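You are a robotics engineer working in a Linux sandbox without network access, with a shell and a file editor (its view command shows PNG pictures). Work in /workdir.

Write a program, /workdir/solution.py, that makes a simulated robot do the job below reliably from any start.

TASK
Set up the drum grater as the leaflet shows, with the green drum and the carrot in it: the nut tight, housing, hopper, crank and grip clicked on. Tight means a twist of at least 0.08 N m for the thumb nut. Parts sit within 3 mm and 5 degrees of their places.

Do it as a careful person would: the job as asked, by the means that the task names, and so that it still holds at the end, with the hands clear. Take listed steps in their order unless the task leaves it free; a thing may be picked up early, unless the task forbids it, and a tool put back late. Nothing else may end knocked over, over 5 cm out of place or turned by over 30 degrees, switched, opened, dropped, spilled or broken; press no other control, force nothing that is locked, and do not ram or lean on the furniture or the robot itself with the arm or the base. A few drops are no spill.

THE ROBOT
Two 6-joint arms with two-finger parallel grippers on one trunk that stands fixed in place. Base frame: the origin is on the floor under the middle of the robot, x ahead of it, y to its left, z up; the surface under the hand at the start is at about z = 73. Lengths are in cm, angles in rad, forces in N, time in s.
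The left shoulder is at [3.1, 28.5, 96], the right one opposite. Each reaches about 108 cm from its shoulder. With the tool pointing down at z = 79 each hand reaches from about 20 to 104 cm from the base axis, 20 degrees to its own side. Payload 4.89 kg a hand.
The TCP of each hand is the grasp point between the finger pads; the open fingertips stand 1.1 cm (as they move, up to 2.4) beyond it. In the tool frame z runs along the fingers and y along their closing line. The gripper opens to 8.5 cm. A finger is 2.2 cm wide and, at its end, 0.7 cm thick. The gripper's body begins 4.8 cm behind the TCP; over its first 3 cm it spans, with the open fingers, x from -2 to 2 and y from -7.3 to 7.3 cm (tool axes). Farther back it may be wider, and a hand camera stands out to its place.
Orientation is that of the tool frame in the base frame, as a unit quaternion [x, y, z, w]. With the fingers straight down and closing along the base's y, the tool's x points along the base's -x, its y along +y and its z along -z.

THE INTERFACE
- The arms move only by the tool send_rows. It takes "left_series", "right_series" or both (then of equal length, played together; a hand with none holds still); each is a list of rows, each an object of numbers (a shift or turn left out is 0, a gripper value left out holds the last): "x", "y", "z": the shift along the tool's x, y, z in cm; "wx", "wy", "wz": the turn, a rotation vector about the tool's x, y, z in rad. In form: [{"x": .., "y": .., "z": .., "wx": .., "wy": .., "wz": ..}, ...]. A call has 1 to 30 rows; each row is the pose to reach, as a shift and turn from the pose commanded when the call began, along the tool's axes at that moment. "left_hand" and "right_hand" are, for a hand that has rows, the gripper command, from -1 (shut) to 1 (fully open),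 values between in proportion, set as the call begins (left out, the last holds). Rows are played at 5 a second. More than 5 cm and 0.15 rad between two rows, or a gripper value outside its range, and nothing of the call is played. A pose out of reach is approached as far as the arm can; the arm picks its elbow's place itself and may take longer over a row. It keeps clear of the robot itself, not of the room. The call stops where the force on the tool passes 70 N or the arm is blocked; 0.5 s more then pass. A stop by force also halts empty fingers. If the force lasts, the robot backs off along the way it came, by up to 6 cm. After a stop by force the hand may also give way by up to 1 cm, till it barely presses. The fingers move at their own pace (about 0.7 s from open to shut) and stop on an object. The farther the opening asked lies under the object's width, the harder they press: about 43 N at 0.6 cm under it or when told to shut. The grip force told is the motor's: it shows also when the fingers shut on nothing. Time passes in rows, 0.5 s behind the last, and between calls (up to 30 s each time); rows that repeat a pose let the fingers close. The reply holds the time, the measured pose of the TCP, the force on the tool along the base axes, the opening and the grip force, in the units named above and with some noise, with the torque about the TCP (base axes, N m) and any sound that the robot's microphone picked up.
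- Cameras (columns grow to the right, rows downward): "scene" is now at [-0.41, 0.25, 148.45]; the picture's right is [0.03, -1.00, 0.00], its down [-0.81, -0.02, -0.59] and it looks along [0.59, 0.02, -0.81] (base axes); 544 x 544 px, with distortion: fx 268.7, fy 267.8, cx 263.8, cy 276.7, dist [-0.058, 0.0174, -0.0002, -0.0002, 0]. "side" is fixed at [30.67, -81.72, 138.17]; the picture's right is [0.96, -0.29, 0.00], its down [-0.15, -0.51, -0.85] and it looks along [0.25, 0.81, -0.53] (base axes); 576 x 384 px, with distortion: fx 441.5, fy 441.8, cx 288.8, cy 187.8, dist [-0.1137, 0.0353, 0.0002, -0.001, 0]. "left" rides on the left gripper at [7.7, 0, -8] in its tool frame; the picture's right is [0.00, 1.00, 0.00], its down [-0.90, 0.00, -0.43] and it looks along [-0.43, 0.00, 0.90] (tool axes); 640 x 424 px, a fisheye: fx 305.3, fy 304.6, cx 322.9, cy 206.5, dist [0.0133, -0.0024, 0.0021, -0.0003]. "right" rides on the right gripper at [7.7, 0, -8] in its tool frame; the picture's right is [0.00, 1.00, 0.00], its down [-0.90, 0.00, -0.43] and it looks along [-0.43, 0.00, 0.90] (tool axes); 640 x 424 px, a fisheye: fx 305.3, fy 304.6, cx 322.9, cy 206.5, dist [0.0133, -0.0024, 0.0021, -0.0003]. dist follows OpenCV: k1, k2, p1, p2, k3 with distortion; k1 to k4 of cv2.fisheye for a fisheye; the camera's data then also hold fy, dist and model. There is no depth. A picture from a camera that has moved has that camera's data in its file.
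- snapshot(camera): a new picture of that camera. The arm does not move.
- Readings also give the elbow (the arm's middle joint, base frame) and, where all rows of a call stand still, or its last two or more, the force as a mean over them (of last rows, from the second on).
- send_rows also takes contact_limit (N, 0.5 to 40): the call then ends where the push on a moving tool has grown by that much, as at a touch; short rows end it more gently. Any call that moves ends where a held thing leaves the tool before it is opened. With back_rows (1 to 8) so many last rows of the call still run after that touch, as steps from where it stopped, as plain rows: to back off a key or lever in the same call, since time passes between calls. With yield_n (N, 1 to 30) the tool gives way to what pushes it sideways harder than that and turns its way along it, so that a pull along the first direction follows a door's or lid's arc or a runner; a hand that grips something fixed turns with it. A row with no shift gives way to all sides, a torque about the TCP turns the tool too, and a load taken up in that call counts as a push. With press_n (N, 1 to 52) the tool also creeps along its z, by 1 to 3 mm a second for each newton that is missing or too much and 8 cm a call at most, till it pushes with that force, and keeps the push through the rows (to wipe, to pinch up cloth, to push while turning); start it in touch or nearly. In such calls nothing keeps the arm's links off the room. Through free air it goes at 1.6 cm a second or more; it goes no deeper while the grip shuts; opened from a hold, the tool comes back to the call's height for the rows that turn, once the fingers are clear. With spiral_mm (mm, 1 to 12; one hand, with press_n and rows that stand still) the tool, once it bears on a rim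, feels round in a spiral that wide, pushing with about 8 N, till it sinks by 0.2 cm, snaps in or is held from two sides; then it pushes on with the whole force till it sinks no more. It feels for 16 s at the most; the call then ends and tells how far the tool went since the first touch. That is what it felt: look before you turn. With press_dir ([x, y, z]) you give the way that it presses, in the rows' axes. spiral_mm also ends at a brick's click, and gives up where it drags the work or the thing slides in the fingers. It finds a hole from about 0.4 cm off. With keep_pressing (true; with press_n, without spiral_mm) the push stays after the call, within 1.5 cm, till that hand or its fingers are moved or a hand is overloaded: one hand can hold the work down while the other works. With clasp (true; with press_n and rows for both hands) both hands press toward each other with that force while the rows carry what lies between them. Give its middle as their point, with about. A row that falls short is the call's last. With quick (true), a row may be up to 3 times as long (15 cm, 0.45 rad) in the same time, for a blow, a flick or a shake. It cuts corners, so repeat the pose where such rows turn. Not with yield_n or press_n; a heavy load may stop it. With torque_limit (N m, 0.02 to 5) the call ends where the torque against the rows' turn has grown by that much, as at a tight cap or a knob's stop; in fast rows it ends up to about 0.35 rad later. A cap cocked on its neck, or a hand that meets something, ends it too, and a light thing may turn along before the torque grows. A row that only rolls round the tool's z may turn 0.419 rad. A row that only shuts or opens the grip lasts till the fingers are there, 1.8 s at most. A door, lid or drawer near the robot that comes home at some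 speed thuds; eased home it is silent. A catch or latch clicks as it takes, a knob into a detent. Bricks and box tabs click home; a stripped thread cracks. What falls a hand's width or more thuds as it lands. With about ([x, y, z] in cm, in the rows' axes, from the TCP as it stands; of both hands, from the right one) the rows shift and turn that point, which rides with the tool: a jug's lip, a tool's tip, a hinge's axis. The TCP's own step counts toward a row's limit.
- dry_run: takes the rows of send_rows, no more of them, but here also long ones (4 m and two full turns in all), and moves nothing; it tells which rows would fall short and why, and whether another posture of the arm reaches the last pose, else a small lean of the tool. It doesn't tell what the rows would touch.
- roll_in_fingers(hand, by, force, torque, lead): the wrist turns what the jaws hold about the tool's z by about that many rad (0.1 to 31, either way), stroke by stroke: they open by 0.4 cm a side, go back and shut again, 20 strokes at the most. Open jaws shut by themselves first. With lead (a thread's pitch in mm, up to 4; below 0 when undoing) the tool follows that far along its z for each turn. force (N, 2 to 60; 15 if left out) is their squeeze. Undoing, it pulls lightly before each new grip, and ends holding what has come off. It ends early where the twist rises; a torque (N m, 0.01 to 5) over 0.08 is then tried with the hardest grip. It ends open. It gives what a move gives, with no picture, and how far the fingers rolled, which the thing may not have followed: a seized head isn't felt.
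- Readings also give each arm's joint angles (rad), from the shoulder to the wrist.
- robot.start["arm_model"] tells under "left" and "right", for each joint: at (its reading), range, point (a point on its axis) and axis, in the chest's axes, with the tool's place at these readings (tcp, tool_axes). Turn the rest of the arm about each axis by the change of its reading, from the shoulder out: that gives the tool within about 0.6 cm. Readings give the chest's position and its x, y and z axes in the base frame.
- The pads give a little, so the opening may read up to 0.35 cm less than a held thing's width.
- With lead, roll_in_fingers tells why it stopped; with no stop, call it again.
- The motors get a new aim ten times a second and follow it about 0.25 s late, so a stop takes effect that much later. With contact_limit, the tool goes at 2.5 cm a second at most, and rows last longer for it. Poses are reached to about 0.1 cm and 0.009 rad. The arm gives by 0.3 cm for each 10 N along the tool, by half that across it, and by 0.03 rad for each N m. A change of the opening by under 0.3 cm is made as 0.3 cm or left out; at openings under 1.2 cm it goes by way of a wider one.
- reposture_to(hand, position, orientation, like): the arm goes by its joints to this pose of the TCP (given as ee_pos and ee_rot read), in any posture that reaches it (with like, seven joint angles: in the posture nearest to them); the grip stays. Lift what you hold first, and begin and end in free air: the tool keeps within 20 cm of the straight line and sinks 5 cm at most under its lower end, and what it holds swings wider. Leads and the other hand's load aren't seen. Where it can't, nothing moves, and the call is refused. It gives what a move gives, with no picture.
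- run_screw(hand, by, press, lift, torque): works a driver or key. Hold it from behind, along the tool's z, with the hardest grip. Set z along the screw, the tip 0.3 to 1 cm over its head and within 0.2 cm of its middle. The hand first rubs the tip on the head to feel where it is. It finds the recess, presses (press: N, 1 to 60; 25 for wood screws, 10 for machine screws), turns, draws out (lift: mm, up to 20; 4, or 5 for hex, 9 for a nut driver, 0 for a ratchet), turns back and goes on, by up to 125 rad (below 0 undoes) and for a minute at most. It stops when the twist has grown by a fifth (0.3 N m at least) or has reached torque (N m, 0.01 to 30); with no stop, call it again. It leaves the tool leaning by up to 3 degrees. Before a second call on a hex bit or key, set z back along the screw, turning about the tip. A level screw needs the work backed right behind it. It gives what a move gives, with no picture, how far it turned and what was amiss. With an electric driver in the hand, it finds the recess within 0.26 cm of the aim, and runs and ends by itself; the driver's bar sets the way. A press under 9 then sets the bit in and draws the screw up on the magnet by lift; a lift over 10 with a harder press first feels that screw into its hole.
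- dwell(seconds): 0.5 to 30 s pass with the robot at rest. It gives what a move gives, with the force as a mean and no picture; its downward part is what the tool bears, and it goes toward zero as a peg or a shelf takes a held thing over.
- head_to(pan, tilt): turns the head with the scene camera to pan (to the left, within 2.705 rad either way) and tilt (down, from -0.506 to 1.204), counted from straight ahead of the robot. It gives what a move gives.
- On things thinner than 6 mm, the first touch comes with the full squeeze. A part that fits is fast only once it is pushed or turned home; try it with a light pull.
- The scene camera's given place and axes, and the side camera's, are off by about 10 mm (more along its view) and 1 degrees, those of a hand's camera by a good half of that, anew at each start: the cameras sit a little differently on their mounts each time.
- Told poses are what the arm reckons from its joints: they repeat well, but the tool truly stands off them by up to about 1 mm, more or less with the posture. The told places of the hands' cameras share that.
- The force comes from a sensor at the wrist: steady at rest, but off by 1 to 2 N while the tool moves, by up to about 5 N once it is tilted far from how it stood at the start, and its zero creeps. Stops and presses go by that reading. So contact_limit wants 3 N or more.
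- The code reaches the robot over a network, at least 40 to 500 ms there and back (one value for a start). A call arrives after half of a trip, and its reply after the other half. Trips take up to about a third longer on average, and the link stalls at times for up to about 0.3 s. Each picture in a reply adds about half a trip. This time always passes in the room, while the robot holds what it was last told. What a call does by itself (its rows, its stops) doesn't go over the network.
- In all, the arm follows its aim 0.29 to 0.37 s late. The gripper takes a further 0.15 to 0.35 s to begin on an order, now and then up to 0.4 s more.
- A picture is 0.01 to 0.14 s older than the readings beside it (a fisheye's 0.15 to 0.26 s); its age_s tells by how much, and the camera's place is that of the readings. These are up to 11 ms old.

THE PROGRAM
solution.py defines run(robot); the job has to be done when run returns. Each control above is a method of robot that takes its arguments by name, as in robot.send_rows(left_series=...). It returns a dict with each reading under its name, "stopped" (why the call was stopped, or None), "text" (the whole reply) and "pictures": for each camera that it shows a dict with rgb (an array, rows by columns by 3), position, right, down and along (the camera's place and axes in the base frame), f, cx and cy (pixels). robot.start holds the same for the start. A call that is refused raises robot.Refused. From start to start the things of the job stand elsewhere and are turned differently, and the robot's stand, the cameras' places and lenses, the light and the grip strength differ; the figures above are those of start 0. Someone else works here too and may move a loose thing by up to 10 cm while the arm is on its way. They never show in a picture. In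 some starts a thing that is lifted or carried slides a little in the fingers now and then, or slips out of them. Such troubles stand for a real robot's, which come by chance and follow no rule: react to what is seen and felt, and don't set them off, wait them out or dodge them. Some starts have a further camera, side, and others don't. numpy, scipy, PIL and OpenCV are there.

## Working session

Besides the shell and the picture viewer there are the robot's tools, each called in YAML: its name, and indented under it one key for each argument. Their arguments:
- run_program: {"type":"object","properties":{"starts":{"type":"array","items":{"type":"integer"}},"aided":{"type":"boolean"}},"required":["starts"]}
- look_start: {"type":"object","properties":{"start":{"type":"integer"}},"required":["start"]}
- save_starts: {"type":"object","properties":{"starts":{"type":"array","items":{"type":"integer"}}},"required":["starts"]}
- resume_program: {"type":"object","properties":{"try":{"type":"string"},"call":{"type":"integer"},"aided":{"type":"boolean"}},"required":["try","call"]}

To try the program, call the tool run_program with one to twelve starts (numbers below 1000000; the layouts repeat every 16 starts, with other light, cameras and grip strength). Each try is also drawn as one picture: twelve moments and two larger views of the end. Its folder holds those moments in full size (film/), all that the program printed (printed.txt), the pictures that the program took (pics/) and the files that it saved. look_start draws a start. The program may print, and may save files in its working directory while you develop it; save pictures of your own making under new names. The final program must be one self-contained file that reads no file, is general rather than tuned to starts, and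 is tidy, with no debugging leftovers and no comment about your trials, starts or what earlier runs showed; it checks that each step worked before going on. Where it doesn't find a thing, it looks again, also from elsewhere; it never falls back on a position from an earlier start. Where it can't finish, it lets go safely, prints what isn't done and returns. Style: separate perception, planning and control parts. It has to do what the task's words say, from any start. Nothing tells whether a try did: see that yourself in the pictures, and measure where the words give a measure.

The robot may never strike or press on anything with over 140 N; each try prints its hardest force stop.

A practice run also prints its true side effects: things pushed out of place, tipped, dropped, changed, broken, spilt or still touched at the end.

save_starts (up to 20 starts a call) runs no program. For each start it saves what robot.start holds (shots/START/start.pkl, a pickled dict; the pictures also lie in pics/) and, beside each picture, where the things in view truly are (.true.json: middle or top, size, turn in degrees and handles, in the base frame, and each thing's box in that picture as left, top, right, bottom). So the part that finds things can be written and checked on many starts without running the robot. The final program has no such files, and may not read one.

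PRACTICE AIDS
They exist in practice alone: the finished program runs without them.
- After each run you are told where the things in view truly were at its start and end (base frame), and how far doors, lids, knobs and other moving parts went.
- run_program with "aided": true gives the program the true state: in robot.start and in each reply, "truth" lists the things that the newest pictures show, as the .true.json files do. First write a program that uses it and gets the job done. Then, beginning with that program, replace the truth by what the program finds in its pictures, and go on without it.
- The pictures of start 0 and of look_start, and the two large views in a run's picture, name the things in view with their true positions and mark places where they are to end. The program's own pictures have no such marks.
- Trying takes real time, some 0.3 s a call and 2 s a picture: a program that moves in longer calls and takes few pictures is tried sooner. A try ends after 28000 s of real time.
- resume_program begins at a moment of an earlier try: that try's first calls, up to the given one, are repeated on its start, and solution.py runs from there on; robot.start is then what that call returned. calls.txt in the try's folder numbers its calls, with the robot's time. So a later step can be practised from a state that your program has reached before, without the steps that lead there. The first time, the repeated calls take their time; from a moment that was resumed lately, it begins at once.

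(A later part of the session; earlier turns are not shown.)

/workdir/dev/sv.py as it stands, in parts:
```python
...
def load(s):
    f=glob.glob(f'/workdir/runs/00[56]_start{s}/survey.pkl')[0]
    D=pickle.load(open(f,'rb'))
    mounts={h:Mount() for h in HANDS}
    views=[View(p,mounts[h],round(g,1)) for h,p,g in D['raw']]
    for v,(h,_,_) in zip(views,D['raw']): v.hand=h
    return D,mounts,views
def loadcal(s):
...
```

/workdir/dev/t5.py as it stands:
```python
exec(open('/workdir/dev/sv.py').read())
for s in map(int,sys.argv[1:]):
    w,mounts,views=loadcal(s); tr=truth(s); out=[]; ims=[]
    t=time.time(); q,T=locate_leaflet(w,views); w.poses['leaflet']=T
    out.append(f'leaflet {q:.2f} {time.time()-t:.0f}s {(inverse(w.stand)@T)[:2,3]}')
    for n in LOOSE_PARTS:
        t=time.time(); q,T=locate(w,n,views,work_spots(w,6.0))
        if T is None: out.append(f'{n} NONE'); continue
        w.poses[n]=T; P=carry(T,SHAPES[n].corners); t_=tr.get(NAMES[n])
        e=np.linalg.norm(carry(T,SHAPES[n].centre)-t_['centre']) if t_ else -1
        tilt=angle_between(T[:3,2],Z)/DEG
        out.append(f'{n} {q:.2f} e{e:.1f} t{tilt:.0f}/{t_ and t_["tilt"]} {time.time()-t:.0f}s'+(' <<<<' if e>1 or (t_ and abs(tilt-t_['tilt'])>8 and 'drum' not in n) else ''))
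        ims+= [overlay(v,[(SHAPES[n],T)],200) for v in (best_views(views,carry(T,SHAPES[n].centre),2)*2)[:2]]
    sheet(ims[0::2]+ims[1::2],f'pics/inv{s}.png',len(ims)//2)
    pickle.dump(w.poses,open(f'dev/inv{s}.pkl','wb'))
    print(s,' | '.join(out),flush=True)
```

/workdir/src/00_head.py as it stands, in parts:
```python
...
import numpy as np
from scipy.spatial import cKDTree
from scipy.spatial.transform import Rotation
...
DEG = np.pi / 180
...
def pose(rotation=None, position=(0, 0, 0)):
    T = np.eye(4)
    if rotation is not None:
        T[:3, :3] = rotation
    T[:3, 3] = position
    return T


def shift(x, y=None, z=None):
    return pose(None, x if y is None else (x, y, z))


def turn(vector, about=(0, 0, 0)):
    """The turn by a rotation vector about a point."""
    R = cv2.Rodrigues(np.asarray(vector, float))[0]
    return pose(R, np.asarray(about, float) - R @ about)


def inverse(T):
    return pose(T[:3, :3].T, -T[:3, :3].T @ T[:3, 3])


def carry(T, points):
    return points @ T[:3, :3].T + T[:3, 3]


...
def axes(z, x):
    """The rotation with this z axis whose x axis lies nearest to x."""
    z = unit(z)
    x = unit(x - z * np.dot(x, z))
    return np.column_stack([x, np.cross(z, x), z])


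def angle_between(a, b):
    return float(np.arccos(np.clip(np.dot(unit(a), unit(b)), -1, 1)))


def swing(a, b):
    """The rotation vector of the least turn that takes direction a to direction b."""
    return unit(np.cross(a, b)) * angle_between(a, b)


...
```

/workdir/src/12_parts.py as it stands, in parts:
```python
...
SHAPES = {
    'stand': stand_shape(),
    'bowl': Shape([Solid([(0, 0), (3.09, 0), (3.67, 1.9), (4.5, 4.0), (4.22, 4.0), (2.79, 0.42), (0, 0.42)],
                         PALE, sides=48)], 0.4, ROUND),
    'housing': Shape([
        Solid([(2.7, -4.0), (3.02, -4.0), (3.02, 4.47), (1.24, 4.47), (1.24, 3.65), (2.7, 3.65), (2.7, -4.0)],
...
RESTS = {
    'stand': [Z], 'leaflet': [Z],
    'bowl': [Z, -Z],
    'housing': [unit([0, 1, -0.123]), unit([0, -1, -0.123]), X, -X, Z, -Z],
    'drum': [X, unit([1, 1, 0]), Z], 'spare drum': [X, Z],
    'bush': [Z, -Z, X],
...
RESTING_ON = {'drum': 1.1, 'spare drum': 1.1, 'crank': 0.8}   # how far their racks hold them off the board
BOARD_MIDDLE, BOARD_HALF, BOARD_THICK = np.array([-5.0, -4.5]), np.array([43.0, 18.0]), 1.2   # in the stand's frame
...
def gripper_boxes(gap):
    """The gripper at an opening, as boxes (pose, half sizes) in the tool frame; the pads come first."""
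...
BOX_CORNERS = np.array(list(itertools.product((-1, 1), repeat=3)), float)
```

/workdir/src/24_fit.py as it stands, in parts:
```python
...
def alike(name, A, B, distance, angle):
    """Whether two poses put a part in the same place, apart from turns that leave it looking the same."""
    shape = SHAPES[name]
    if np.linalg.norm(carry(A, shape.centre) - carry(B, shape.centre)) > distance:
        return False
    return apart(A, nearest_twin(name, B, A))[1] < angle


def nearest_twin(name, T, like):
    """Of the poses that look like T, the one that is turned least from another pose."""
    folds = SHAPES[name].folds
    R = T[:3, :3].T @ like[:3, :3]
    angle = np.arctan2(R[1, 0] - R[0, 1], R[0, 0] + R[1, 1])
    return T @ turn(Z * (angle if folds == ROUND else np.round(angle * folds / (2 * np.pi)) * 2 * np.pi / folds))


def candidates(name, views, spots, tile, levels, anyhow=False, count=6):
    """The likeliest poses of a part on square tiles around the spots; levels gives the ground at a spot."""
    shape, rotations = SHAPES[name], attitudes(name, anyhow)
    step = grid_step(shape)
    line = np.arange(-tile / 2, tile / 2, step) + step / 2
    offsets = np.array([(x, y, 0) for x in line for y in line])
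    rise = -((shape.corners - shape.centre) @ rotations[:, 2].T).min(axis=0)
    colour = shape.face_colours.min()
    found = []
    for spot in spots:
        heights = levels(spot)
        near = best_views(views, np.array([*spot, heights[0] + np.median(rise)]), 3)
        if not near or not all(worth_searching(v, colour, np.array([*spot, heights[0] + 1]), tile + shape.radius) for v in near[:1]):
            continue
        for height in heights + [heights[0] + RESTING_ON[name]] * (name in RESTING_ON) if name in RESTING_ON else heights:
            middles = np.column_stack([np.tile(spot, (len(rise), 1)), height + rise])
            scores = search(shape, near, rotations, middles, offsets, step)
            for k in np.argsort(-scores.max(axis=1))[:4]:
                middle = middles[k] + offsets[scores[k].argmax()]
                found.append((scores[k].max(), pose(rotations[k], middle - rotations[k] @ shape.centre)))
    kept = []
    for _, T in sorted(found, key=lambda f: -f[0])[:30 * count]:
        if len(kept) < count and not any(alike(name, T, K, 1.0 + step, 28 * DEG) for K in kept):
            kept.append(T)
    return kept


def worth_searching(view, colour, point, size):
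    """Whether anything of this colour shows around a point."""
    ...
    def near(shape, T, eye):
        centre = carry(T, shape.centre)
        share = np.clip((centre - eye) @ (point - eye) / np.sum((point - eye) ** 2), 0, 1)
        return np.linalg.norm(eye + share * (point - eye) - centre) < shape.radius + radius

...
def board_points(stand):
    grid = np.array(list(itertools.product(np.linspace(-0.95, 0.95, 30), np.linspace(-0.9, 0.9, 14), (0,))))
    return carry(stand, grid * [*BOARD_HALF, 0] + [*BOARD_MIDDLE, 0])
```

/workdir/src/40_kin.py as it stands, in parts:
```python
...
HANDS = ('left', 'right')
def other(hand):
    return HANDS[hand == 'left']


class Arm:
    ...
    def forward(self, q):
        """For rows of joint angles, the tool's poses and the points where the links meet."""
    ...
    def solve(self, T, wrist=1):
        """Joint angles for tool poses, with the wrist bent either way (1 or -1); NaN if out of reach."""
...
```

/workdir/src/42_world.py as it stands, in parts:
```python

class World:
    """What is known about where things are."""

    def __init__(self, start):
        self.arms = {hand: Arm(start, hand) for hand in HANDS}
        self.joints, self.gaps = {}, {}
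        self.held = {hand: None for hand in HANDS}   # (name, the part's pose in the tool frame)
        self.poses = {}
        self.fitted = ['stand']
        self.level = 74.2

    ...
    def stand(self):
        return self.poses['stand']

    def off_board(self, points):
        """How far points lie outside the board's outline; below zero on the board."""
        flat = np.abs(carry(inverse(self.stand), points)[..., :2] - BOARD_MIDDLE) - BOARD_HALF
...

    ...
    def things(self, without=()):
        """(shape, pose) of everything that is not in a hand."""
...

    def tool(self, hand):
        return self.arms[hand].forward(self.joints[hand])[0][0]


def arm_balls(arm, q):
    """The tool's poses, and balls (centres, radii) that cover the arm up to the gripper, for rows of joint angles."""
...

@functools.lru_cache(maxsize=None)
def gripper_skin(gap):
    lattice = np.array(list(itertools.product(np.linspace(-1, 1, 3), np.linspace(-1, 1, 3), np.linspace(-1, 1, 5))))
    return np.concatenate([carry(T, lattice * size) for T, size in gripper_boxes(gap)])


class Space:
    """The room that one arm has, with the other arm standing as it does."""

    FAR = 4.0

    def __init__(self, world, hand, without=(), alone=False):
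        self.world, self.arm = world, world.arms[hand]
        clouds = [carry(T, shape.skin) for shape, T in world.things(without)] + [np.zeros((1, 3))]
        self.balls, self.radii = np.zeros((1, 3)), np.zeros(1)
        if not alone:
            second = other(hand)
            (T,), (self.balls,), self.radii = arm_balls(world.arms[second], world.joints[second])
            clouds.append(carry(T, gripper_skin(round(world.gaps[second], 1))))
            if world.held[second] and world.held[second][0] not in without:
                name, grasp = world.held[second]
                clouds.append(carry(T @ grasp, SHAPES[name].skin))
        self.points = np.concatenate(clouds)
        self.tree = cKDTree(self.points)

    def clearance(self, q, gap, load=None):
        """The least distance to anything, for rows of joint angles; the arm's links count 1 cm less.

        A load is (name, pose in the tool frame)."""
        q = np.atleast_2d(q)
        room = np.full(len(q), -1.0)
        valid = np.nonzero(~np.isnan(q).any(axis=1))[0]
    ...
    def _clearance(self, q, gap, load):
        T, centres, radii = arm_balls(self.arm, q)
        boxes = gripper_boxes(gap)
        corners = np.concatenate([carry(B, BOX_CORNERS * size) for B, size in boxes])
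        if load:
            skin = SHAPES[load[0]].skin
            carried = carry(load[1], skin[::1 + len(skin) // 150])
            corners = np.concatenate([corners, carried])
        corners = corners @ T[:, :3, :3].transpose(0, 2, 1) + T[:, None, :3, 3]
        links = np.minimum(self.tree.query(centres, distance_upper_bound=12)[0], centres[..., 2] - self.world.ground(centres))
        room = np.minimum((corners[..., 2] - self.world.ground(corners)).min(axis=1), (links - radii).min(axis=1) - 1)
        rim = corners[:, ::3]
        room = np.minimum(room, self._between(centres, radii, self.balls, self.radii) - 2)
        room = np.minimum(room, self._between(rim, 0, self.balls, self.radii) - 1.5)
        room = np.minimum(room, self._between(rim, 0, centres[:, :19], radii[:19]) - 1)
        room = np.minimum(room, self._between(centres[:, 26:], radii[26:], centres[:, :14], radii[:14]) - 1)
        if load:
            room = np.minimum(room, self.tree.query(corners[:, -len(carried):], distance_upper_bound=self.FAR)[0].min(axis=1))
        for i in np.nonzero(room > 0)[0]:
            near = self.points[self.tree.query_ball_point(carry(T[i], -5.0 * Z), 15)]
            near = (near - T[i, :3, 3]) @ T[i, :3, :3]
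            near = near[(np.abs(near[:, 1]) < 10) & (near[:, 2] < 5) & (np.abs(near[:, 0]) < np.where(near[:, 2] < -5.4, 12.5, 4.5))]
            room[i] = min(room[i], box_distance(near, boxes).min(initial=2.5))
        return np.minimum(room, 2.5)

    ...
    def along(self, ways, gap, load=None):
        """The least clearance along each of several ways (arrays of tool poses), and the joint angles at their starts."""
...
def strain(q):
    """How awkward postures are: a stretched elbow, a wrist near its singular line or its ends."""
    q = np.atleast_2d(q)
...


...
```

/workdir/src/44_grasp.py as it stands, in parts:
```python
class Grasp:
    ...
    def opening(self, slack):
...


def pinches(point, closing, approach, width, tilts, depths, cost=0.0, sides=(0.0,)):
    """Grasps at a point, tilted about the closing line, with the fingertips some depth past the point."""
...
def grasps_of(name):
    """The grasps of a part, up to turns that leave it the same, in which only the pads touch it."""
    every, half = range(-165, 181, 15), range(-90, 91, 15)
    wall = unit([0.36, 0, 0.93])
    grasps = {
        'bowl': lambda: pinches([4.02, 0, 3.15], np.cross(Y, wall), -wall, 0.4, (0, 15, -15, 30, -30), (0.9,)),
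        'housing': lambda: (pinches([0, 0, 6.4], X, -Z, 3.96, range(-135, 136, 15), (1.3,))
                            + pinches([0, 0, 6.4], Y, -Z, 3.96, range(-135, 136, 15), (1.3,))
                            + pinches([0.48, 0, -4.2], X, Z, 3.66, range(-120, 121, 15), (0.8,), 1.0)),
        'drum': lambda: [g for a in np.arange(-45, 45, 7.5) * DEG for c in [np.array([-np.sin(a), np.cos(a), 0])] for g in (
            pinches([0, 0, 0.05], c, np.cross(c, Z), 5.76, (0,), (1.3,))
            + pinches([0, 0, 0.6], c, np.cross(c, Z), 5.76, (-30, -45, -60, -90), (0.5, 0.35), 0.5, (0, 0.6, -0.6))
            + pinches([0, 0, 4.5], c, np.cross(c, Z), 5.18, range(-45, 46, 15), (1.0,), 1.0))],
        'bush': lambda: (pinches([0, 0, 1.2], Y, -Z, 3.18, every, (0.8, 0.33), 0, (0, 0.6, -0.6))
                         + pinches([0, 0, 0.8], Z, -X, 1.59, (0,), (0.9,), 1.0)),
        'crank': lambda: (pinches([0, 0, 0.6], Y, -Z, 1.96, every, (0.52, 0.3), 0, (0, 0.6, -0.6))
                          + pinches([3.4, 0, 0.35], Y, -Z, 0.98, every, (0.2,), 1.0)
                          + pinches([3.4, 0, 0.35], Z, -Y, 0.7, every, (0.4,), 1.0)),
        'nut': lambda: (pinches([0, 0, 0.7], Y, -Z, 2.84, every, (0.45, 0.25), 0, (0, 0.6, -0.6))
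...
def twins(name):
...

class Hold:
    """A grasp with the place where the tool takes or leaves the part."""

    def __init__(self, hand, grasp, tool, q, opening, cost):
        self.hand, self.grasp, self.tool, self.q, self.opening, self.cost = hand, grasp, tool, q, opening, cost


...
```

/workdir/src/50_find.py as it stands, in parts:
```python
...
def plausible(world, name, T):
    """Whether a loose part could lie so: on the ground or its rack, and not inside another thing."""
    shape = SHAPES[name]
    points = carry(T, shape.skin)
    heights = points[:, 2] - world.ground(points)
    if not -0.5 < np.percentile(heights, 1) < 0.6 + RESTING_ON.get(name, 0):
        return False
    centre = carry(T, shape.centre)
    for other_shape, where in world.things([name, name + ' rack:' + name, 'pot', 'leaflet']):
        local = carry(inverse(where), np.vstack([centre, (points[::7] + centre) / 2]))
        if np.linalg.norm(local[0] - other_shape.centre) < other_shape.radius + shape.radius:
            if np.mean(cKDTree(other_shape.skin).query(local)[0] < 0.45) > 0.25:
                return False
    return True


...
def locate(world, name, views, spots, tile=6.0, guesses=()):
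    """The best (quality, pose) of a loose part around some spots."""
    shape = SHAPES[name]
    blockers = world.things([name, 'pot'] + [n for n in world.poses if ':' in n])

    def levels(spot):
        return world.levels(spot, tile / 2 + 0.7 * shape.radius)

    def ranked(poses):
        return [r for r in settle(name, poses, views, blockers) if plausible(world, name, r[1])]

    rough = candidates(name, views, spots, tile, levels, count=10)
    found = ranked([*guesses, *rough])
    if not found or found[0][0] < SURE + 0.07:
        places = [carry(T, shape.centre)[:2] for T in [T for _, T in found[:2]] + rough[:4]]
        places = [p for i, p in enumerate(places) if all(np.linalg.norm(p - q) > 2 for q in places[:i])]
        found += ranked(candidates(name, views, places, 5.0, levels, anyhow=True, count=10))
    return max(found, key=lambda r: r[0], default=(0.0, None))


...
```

```bash
cd /workdir && python3 - <<'E'
p='src/24_fit.py'; s=open(p).read()
s=s.replace("""    kept = []
    for _, T in sorted(found, key=lambda f: -f[0])[:30 * count]:
        if len(kept) < count and not any(alike(name, T, K, 1.0 + step, 28 * DEG) for K in kept):
            kept.append(T)
    return kept
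""","""    kept = []
    for _, height, T in sorted(found, key=lambda f: -f[0])[:30 * count]:
        if len(kept) < count and not any(h == height and alike(name, T, K, 1.0 + step, 28 * DEG) for h, K in kept):
            kept.append((height, T))
    return [T for _, T in kept]
""")
s=s.replace("found.append((scores[k].max(), pose(","found.append((scores[k].max(), height, pose(")
s=s.replace("""        if not near or not all(worth_searching(v, colour, np.array([*spot, heights[0] + 1]), tile + shape.radius) for v in near[:1]):
            continue
        for height in heights + [heights[0] + RESTING_ON[name]] * (name in RESTING_ON) if name in RESTING_ON else heights:
""","""        if not near or not worth_searching(near[0], colour, np.array([*spot, heights[0] + 1]), tile + shape.radius):
            continue
        for height in heights + ([heights[0] + RESTING_ON[name]] if name in RESTING_ON else []):
""")
open(p,'w').write(s)

p='src/50_find.py'; s=open(p).read()
s=s.replace("""    centre = carry(T, shape.centre)
    for other_shape, where in world.things([name, name + ' rack:' + name, 'pot', 'leaflet']):
""","""    centre = carry(T, shape.centre)
    if 'leaflet' in world.poses:
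        x, y, z = carry(inverse(world.poses['leaflet']), centre)
        if abs(x) < 21 and y > 0.58 * z - 1.2:
            return False
    for other_shape, where in world.things([name, 'pot', 'leaflet'] + world.racks()):
""")
s=s.replace("""    blockers = world.things([name, 'pot'] + [n for n in world.poses if ':' in n])
""","""    blockers = world.blockers(name)
""")
open(p,'w').write(s)

p='src/42_world.py'; s=open(p).read()
s=s.replace("""    def tool(self, hand):
        return self.arms[hand].forward(self.joints[hand])[0][0]
""","""    def racks(self):
        return [name for name in self.poses if ':' in name]

    def blockers(self, name):
        \"\"\"(shape, pose) of the things whose form is known well enough to tell what they hide of a part.\"\"\"
        carried = [(SHAPES[held[0]], self.tools[hand] @ held[1]) for hand, held in self.held.items() if held and held[0] != name]
        return self.things([name, 'pot'] + self.racks()) + carried

    def where(self, name):
        \"\"\"The pose of a part, whether it lies somewhere or is in a hand.\"\"\"
        for hand, held in self.held.items():
            if held and held[0] == name:
                return self.tools[hand] @ held[1]
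        return self.poses[name]
""")
s=s.replace("self.joints, self.gaps = {}, {}","self.joints, self.tools, self.gaps = {}, {}, {}")
s=s.replace('''    """The room that one arm has, with the other arm standing as it does."""

    FAR = 4.0

    def __init__(self, world, hand, without=(), alone=False):
        self.world, self.arm = world, world.arms[hand]
        clouds = [carry(T, shape.skin) for shape, T in world.things(without)] + [np.zeros((1, 3))]
        self.balls, self.radii = np.zeros((1, 3)), np.zeros(1)
        if not alone:
            second = other(hand)
            (T,), (self.balls,), self.radii = arm_balls(world.arms[second], world.joints[second])
            clouds.append(carry(T, gripper_skin(round(world.gaps[second], 1))))
            if world.held[second] and world.held[second][0] not in without:
                name, grasp = world.held[second]
                clouds.append(carry(T @ grasp, SHAPES[name].skin))
        self.points = np.concatenate(clouds)
''','''    """The room that one arm has, with the other arm as it stands or, if that is empty and may make way, parked."""

    FAR = 4.0

    def __init__(self, world, hand, without=(), making_way=False):
        self.world, self.hand, self.arm = world, hand, world.arms[hand]
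        second = other(hand)
        held, joints = world.held[second], world.joints[second]
        if making_way and not held:
            joints = world.arms[second].solve(PARKED[second])
        (T,), (self.balls,), self.radii = arm_balls(world.arms[second], joints)
        clouds = [carry(where, shape.skin) for shape, where in world.things(without)]
        clouds.append(carry(T, gripper_skin(round(world.gaps[second], 1))))
        if held and held[0] not in without:
            clouds.append(carry(T @ held[1], SHAPES[held[0]].skin))
        self.points = np.concatenate(clouds)
''')
s=s.replace('''class World:
''','''PARKED = {hand: pose(axes(-Z, -X), (42, 44 * side, 106)) for hand, side in zip(HANDS, (1, -1))}


class World:
''',1)
open(p,'w').write(s)

p='src/44_grasp.py'; s=open(p).read()
s=s[:s.index('class Hold:')].rstrip()+'\n'
s=s.replace("pinches([0, 0, 0.05], c, np.cross(c, Z), 5.76, (0,), (1.3,))","pinches([0, 0, -0.2], c, np.cross(c, Z), 5.76, (0,), (1.3,))")
open(p,'w').write(s)
E
cat > src/46_transfer.py <<'E'


class Seat:
    """The place of a part: on which other part, where on it, and how it goes there.

    The part moves along its own z axis, in the given sense, and overlaps its base over the last 'lead' cm."""

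    def __init__(self, base, at, lead, sense=-1, clicks=False, hands=HANDS, drop=0.0):
        self.base, self.at, self.lead, self.sense = base, at, lead, sense
        self.clicks, self.hands, self.drop = clicks, hands, drop

    def home(self, world):
        base = world.where(self.base)
        if self.base == 'drum':
            base = nearest_twin('drum', base, SEATS['drum'].home(world))
        return base @ self.at

    def release(self, world):
        """The pose at which the fingers let the part go."""
        return self.home(world) @ shift(0, 0, self.drop)

    def way(self, world):
        return self.sense * self.home(world)[:3, 2]


SEATS = {
    'bowl': Seat('stand', shift(-7.48, 0, 1.62), 0.4),
    'housing': Seat('stand', shift(-0.48, 0, 12.2), 1.95, clicks=True),
    'drum': Seat('housing', pose(axes(X, -Z), (-5.2, 0, 0)), 11.6, sense=1, hands=('left',)),
    'bush': Seat('drum', shift(0, 0, 8.85), 3.95, hands=('right',)),
    'crank': Seat('drum', shift(0, 0, 10.55), 2.25, clicks=True, hands=('right',)),
    'nut': Seat('drum', shift(0, 0, 11.75), 1.05, hands=('right',)),
    'grip': Seat('crank', shift(6.4, 0, 0.75), 2.05, clicks=True, hands=('right',)),
    'hopper': Seat('housing', shift(0, 0, 7.04), 1.2, clicks=True),
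    'carrot': Seat('housing', shift(0, 0, 2.6), 2.7, drop=5.4),
    'pusher': Seat('housing', shift(0, 0, 6.18), 4.45),
}
BACK_OFF = 5.0    # how far the open hand stands back before and after a hold
STANDOFF = 2.0    # how far a part stands before its base when it is lined up


class Hold:
    """A grasp at one place: the tool's pose there, and how wide the fingers may open."""

    def __init__(self, hand, grasp, tool, opening, part):
        self.hand, self.grasp, self.tool, self.opening, self.part = hand, grasp, tool, opening, part

    def moved_with(self, name, T):
        """The tool's pose for the same hold on the part at a slightly different pose."""
        return nearest_twin(name, T, self.part) @ inverse(self.part) @ self.tool


class Site:
    """All holds of one hand on a part at one pose, by grasp and by twin, with their costs.

    A hold's clearance is checked only when a plan asks for that hold."""

    def __init__(self, space, name, T, way=-Z, travel=4.0, grasps=None, slacks=(2.2, 1.4, 0.9), upright=0.7):
        self.space, self.T, self.way, self.travel, self.slacks = space, T, way, travel, slacks
        self.grasps = grasps or grasps_of(name)
        self.tools = T @ twins(name) @ np.array([g.tool for g in self.grasps])[:, None]
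        q = space.arm.solve(self.tools)
        cost = strain(q) + 0.04 * np.abs(q - space.world.joints[space.hand]).sum(axis=1)
        self.cost = cost.reshape(self.tools.shape[:2]) + upright * (1 + self.tools[..., 2, 2])
        for tools, grasp, cost in zip(self.tools, self.grasps, self.cost):
            lowest = (tools[:, 2, :3] @ gripper_corners(round(grasp.width, 1)).T).min(axis=1) + tools[:, 2, 3]
            cost[np.isnan(cost) | (tools[:, 2, 2] > 0.12) | (lowest < space.world.stand[2, 3] - BOARD_THICK)] = np.inf
        self.openings = np.full(self.cost.shape, np.nan)

    def check(self, g):
        """Checks the cheapest hold with a grasp; tells whether that had been done before."""
        k = self.cost[g].argmin()
        if not np.isnan(self.openings[g, k]):
            return True
        grasp, G = self.grasps[g], self.tools[g, k]
        drawn = [shift(-self.way * d) @ G for d in np.linspace(0, self.travel, 2 + int(self.travel / 3))]
        closed = self.space.along([drawn], grasp.width)[0][0]
        options = [(np.inf, 0.0)]
        for slack in self.slacks if closed > 0.05 else ():
            room = self.space.along([[G @ shift(0, 0, -d) for d in (0, BACK_OFF / 2, BACK_OFF)]], grasp.opening(slack))[0][0]
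            if room > 0.05:
                options.append((0.4 * (self.slacks[0] - slack) + 1.5 * max(0, 0.6 - min(room, closed)), grasp.opening(slack)))
            if room >= min(0.6, closed):
                break
        extra, self.openings[g, k] = min(options)
        self.cost[g, k] += extra
        return False

    def hold(self, g):
        k = self.cost[g].argmin()
        return Hold(self.space.hand, self.grasps[g], self.tools[g, k], self.openings[g, k], self.T)

    def best(self):
        """The cheapest free hold, or None."""
        while np.isfinite(self.cost.min()):
            g = (self.cost.min(axis=1) + [grasp.cost for grasp in self.grasps]).argmin()
            if self.check(g):
                return self.hold(g)
        return None


def seat_site(space, name, grasps=None):
    seat, world = SEATS[name], space.world
    site = Site(space, name, seat.release(world), seat.way(world), seat.lead + STANDOFF, grasps, (1.6, 1.0, 0.5), 0.2)
    if name == 'nut':
        site.cost += np.array([3.0 * (g.tilt > 5) + g.tilt / 60 for g in site.grasps])[:, None]
    return site


def free_spots(world, name):
    """The roomiest place on each third of the board."""
    tree = cKDTree(np.concatenate([carry(T, shape.skin)[:, :2] for shape, T in world.things([name])]))
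    spots = board_points(world.stand)
    room = np.minimum(np.minimum(tree.query(spots[:, :2])[0], 1 - world.off_board(spots)), 10)
    merit = room - 0.05 * np.hypot(spots[:, 0] - 55, spots[:, 1])
    thirds = [part[merit[part].argmax()] for part in np.array_split(np.arange(len(spots)), 3)]
    return [spots[i] for i in thirds if room[i] > SHAPES[name].radius + 1]


def resting_poses(world, name):
    """(cost, pose) for places where a part can be set down to take it anew."""
    shape, poses = SHAPES[name], []
    for spot, (rank, up) in itertools.product(free_spots(world, name), enumerate(RESTS[name][:SAFE_RESTS.get(name, 3)])):
        level = turn(swing(up, Z) if up[2] > -0.999 else X * np.pi)
        for a in np.arange(0, 2 * np.pi / (shape.folds if abs(up[2]) > 0.999 else 1), np.pi / 4):
            R = (turn(Z * a) @ level)[:3, :3]
            rise = -((shape.corners - shape.centre) @ R[2]).min()
            poses.append((0.6 * min(rank, 2), pose(R, spot + Z * rise - R @ shape.centre)))
    return poses


SAFE_RESTS = {'bowl': 1, 'housing': 4, 'drum': 1}
SET_DOWN_COST = 3.0


def cheapest_route(places, grasp_costs):
    """The cheapest chain of moves from the first place to the last, as (cost, [(from site, to site, grasp)]).

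    A place is (cost of stopping there, {hand: site})."""
    while True:
        costs = np.array([[sites[hand].cost.min(axis=1) if hand in sites else grasp_costs + np.inf for hand in HANDS]
                          for _, sites in places]).reshape(len(places), -1)
        moves = (costs + np.tile(grasp_costs, 2))[:, None] + costs
        lengths = moves.min(axis=2) + [stop for stop, _ in places]
        totals, before = dijkstra(np.where(np.isfinite(lengths), lengths + 1e-6, 0), indices=0, return_predecessors=True)
        if not np.isfinite(totals[-1]):
            return np.inf, []
        route, to = [], len(places) - 1
        while to:
            hand, g = divmod(moves[before[to], to].argmin(), len(grasp_costs))
            route.insert(0, (places[before[to]][1][HANDS[hand]], places[to][1][HANDS[hand]], g))
            to = before[to]
        if all([site.check(g) for *sites, g in route for site in sites]):
            return totals[-1], route


def plan_transfer(world, name):
    """The first move that brings a part toward its seat: (hold to take it, hold to set it down or None), or None."""
    spaces = {hand: Space(world, hand, [name], making_way=True) for hand in HANDS if not world.held[hand]}
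    grasp_costs = np.array([g.cost for g in grasps_of(name)])

    def place(stop, T):
        return stop, {hand: Site(space, name, T) for hand, space in spaces.items()}

    first = place(0, world.poses[name])
    last = 0, {hand: seat_site(spaces[hand], name) for hand in SEATS[name].hands}
    cost, route = cheapest_route([first, last], grasp_costs)
    if cost > SET_DOWN_COST + 2 and any(site.best() for site in first[1].values()):
        stops = [place(SET_DOWN_COST + extra, T) for extra, T in resting_poses(world, name)]
        cost, route = cheapest_route([first, *stops, last], grasp_costs)
    if not route:
        return None
    take, leave, g = route[0]
    return take.hold(g), leave.hold(g) if len(route) > 1 else None
E
python3 - <<'E'
p='/workdir/src/00_head.py'; s=open(p).read()
s=s.replace("from scipy.spatial import cKDTree","from scipy.sparse.csgraph import dijkstra\nfrom scipy.spatial import cKDTree")
open(p,'w').write(s)
p='/workdir/src/42_world.py'; s=open(p).read()
s=s.replace('''@functools.lru_cache(maxsize=None)
def gripper_skin''','''@functools.lru_cache(maxsize=None)
def gripper_corners(gap):
    return np.concatenate([carry(T, BOX_CORNERS * size) for T, size in gripper_boxes(gap)])


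@functools.lru_cache(maxsize=None)
def gripper_skin''')
s=s.replace('''        boxes = gripper_boxes(gap)
        corners = np.concatenate([carry(B, BOX_CORNERS * size) for B, size in boxes])
''','''        boxes, corners = gripper_boxes(gap), gripper_corners(gap)
''')
open(p,'w').write(s)
E
cat > dev/t7.py <<'E'
exec(open('/workdir/dev/sv.py').read())
for n in SEATS: print(n,len(grasps_of(n)),end='; ')
print()
_cr=cheapest_route
def cheapest_route(*a):
    global LAST
    LAST=_cr(*a); return LAST
for s in map(int,sys.argv[1:]):
    w,mounts,views=loadcal(s); w.poses=pickle.load(open(f'dev/inv{s}.pkl','rb'))
    w.poses['pot']=w.stand@shift(48,29,-1.2)
    out=[]
    for n in SEATS:
        t=time.time(); p=plan_transfer(w,n); note=''
        if p is None and w.held['left']:
            keep=w.held['left'],w.where('drum'); w.held['left']=None; w.poses['drum']=keep[1]
            p=plan_transfer(w,n); note='(free)'; w.held['left']=keep[0]; del w.poses['drum']
        if p is None: out.append(f'{n} NONE {time.time()-t:.0f}s')
        else:
            out.append(f'{n}{note} c{LAST[0]:.1f} '+'>'.join(f'{a.space.hand[0]}{a.grasps[g].tilt}/{angle_between(a.hold(g).tool[:3,2],-Z)/DEG:.0f}/{angle_between(b.hold(g).tool[:3,2],-Z)/DEG:.0f}' for a,b,g in LAST[1])+f' {time.time()-t:.0f}s')
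        home=SEATS[n].home(w)
        if n=='drum' and p:
            h=LAST[1][-1][1].hold(LAST[1][-1][2]); w.held['left']=('drum',inverse(h.tool)@home); w.tools['left']=h.tool; w.joints['left']=w.arms['left'].solve(h.tool)[0]; w.gaps['left']=5.7; del w.poses['drum']
        else: w.poses[n]=home
        if n=='grip' and w.held['left']: w.poses['drum']=w.where('drum'); w.held['left']=None
    print(s,' | '.join(out),flush=True)
E
export OPENBLAS_NUM_THREADS=1; python3 dev/t5.py 2; timeout 500 python3 dev/t7.py 0 1 2 3 4 5 6 > /tmp/a.txt 2>&1 & timeout 500 python3 dev/t7.py 8 11 12 13 14 15 > /tmp/b.txt 2>&1; wait; cat /tmp/a.txt /tmp/b.txt
```

```text
2 leaflet 0.86 2s [-26.7    21.162] | housing 0.71 e0.1 t98/97 6s | bowl 0.74 e0.1 t0/0 3s | drum 0.73 e0.2 t90/90 3s | spare drum 0.79 e0.2 t90/90 2s | hopper 0.68 e0.1 t0/0 3s | pusher 0.68 e0.1 t0/0 2s | carrot 0.86 e0.2 t0/0 1s | crank 0.68 e0.1 t0/0 9s | nut 0.73 e0.0 t0/0 1s | grip 0.82 e0.1 t88/88 2s | bush 0.72 e0.1 t1/0 3s
bowl 10; housing 74; drum 744; bush 282; crank 306; nut 282; grip 96; hopper 98; carrot 122; pusher 92; 
0 bowl c0.2 l0/21/21 0s | housing c4.7 r90/8/7>r30/67/30 0s | drum c0.7 l0/5/0 1s | bush c6.2 r15/42/15>r0/0/90 19s | crank c1.5 r15/15/75 1s | nut c4.8 r15/15/90 8s | grip c1.4 r60/31/30 2s | hopper c0.1 l15/16/15 0s | carrot c7.9 l120/59/30>r30/60/30 21s | pusher c5.8 l90/1/0>l60/30/60 6s
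1 bowl c0.2 r0/21/21 0s | housing c5.0 r90/7/7>r45/52/45 1s | drum c0.8 l0/12/30 1s | bush c2.1 r0/3/90 12s | crank c1.5 r0/1/90 1s | nut c1.1 r0/1/90 0s | grip c1.1 r60/28/30 3s | hopper c0.1 r0/0/0 0s | carrot c0.9 l0/1/0 6s | pusher c0.4 l0/0/0 1s
2 bowl c0.2 l0/21/21 0s | housing c4.7 r105/7/8>r30/67/30 0s | drum c0.7 l0/3/0 1s | bush c5.8 r15/14/15>r0/0/90 12s | crank c1.5 r15/15/75 1s | nut c5.9 r15/15/75 4s | grip c1.1 r60/28/30 2s | hopper c0.1 r0/0/0 0s | carrot c0.9 l0/0/0 6s | pusher c0.4 l0/0/0 1s
3 bowl c0.2 l15/26/26 0s | housing c1.5 r45/53/45 0s | drum c0.7 l0/2/0 1s | bush c2.0 r0/2/90 11s | crank c1.4 r0/2/90 0s | nut c1.3 r0/1/90 1s | grip c1.4 r60/27/30 1s | hopper c0.2 r15/5/15 0s | carrot c0.8 l0/1/0 8s | pusher c0.4 l0/2/0 2s
4 bowl c0.2 r0/21/21 0s | housing NONE 0s | drum c0.7 l0/3/0 1s | bush c6.5 r45/46/45>r0/0/90 12s | crank c1.5 r15/16/75 1s | nut c1.3 r0/1/90 1s | grip c0.9 r60/23/30 2s | hopper c0.1 r0/0/0 0s | carrot c0.8 l0/0/0 11s | pusher c0.4 l0/0/0 1s
5 bowl c0.2 l15/25/26 0s | housing NONE 0s | drum c0.7 l0/4/30 0s | bush NONE 34s | crank NONE 1s | nut c5.6 r30/31/75 5s | grip c5.6 r105/18/17>r60/28/33 5s | hopper c0.3 r30/30/30 0s | carrot c1.0 l0/0/0 7s | pusher c0.4 l0/0/0 1s
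6 bowl c0.2 l0/21/21 0s | housing NONE 0s | drum c0.7 l0/1/0 1s | bush c1.9 r0/3/90 9s | crank c1.4 r0/2/90 1s | nut c4.6 r15/14/75 6s | grip c1.3 r60/27/30 2s | hopper c0.8 r15/15/15 1s | carrot c8.6 l90/15/0>l30/60/30 11s | pusher c0.7 l15/15/15 1s
bowl 10; housing 74; drum 744; bush 282; crank 306; nut 282; grip 96; hopper 98; carrot 122; pusher 92; 
8 bowl c0.2 l0/21/21 0s | housing NONE 0s | drum c0.7 l0/1/0 1s | bush c1.8 r0/1/90 11s | crank c1.5 r15/16/75 1s | nut c1.0 r0/0/90 1s | grip c1.2 r60/29/30 2s | hopper c0.2 r15/8/15 0s | carrot c6.3 r90/2/0>r30/60/30 20s | pusher c5.7 l90/2/0>l30/60/30 6s
11 bowl c0.2 l0/21/21 0s | housing NONE 0s | drum c0.7 l0/2/0 1s | bush c2.2 r0/0/90 10s | crank c1.5 r15/15/75 1s | nut c1.5 r0/1/90 1s | grip c1.2 r60/27/30 2s | hopper c0.2 r0/1/0 0s | carrot c8.0 r75/22/15>r30/60/30 15s | pusher c0.4 l0/0/0 1s
12 bowl c0.2 l0/21/21 0s | housing c5.1 r90/8/7>r30/67/30 0s | drum c0.7 l0/3/0 1s | bush c2.2 r0/2/90 11s | crank c1.5 r15/16/75 1s | nut c1.3 r0/0/90 1s | grip c1.4 r60/29/30 2s | hopper c0.1 l0/0/0 0s | carrot c0.8 l0/0/0 5s | pusher c5.7 l90/2/0>r60/30/60 5s
13 bowl c0.2 l0/21/21 0s | housing NONE 0s | drum c0.7 l0/2/0 1s | bush c2.0 r0/3/90 9s | crank c1.5 r15/16/75 1s | nut c1.3 r0/1/90 1s | grip c1.2 r60/28/30 2s | hopper c0.6 r0/0/0 1s | carrot c6.7 l90/4/0>l30/60/30 12s | pusher c6.6 l90/49/0>l60/30/60 3s
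14 bowl c0.2 l0/21/21 0s | housing NONE 0s | drum c0.7 l0/6/30 1s | bush(free) c3.2 r0/1/90 12s | crank c1.4 r0/2/90 1s | nut c1.2 r0/1/90 0s | grip c5.4 r105/18/17>r60/28/30 5s | hopper c0.1 r0/0/0 0s | carrot c13.4 l180/1/0>l120/60/30>r30/60/30 22s | pusher c0.4 r0/0/0 1s
15 bowl c0.2 l15/25/26 0s | housing c4.7 r90/8/7>r30/67/30 0s | drum c0.7 l0/0/0 1s | bush c2.1 r0/2/90 10s | crank c1.5 r0/2/90 0s | nut c1.4 r0/1/90 0s | grip c1.3 r60/28/30 2s | hopper c0.2 r15/2/15 0s | carrot c0.8 l0/0/0 8s | pusher c0.3 l0/1/0 0s
```

```bash
cd /workdir && cat > dev/t8.py <<'E'
exec(open('/workdir/dev/sv.py').read())
s=int(sys.argv[1]); n=sys.argv[2]
w,mounts,views=loadcal(s); w.poses=pickle.load(open(f'dev/inv{s}.pkl','rb'))
T=w.poses[n]; print(T, carry(T,SHAPES[n].skin)[:,2].min()-w.stand[2,3])
for hand in HANDS:
    sp=Space(w,hand,[n],True); site=Site(sp,n,T)
    for g,gr in enumerate(site.grasps):
        if np.isfinite(site.cost[g]).any():
            G=site.tools[g,0]; q=sp.arm.solve(G)
            print(hand,g,gr.tilt,gr.tool[:3,1],round(angle_between(G[:3,2],-Z)/DEG),site.cost[g],sp.clearance(q,gr.width),sp.clearance(q,gr.width+1),(carry(G,gripper_corners(4.0))[:,2].min()-w.stand[2,3]).round(2))
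E
export OPENBLAS_NUM_THREADS=1; python3 dev/t8.py 4 housing
```

```text
[[-0.468 -0.118 -0.876 50.038]
 [-0.884  0.061  0.464 -2.742]
 [-0.001  0.991 -0.133 77.237]
 [ 0.     0.     0.     1.   ]] 0.037586011430065014
left 1 105 [-1.  0.  0.] 7 [0.098] [0.064] [-0.123] 0.82
left 3 90 [-1.  0. -0.] 8 [0.122] [0.057] [-0.206] 0.81
left 5 75 [-1. -0.  0.] 23 [0.198] [0.106] [-0.163] 0.63
left 7 60 [-1.  0. -0.] 38 [0.454] [0.149] [-0.163] 0.55
left 9 45 [-1.  0. -0.] 53 [0.758] [0.138] [-0.192] -0.19
left 71 30 [-1. -0.  0.] 52 [1.164] [-0.844] [-0.837] 2.31
left 73 90 [-1. -0.  0.] 8 [0.105] [1.496] [1.579] 2.75
right 0 105 [1. 0. 0.] 7 [0.165] [0.064] [-0.123] 0.82
right 1 105 [-1.  0.  0.] 7 [0.099] [0.064] [-0.123] 0.82
right 2 90 [1. 0. 0.] 8 [0.175] [0.057] [-0.206] 0.81
right 3 90 [-1.  0. -0.] 8 [0.118] [0.057] [-0.206] 0.81
right 4 75 [1. 0. 0.] 23 [0.242] [0.106] [-0.163] 0.63
right 5 75 [-1. -0.  0.] 23 [0.192] [0.106] [-0.163] 0.63
right 6 60 [1. 0. 0.] 38 [0.354] [0.149] [-0.163] 0.55
right 7 60 [-1.  0. -0.] 38 [0.31] [0.149] [-0.163] 0.55
right 8 45 [1. 0. 0.] 53 [0.503] [0.138] [-0.192] 0.58
right 9 45 [-1.  0. -0.] 53 [0.463] [0.138] [-0.192] -0.19
right 10 30 [1. 0. 0.] 68 [0.682] [-2.411] [-2.411] 0.34
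right 67 0 [-1.  0.  0.] 82 [0.745] [-0.757] [-0.757] -0.76
right 69 15 [-1. -0.  0.] 67 [0.531] [-0.841] [-0.847] 2.0
right 70 30 [1. 0. 0.] 52 [0.744] [-0.844] [-0.837] 1.6
right 71 30 [-1. -0.  0.] 52 [0.35] [-0.844] [-0.837] 2.31
right 72 90 [1. 0. 0.] 8 [0.169] [1.496] [1.579] 2.75
right 73 90 [-1. -0.  0.] 8 [0.099] [1.496] [1.579] 2.75
```

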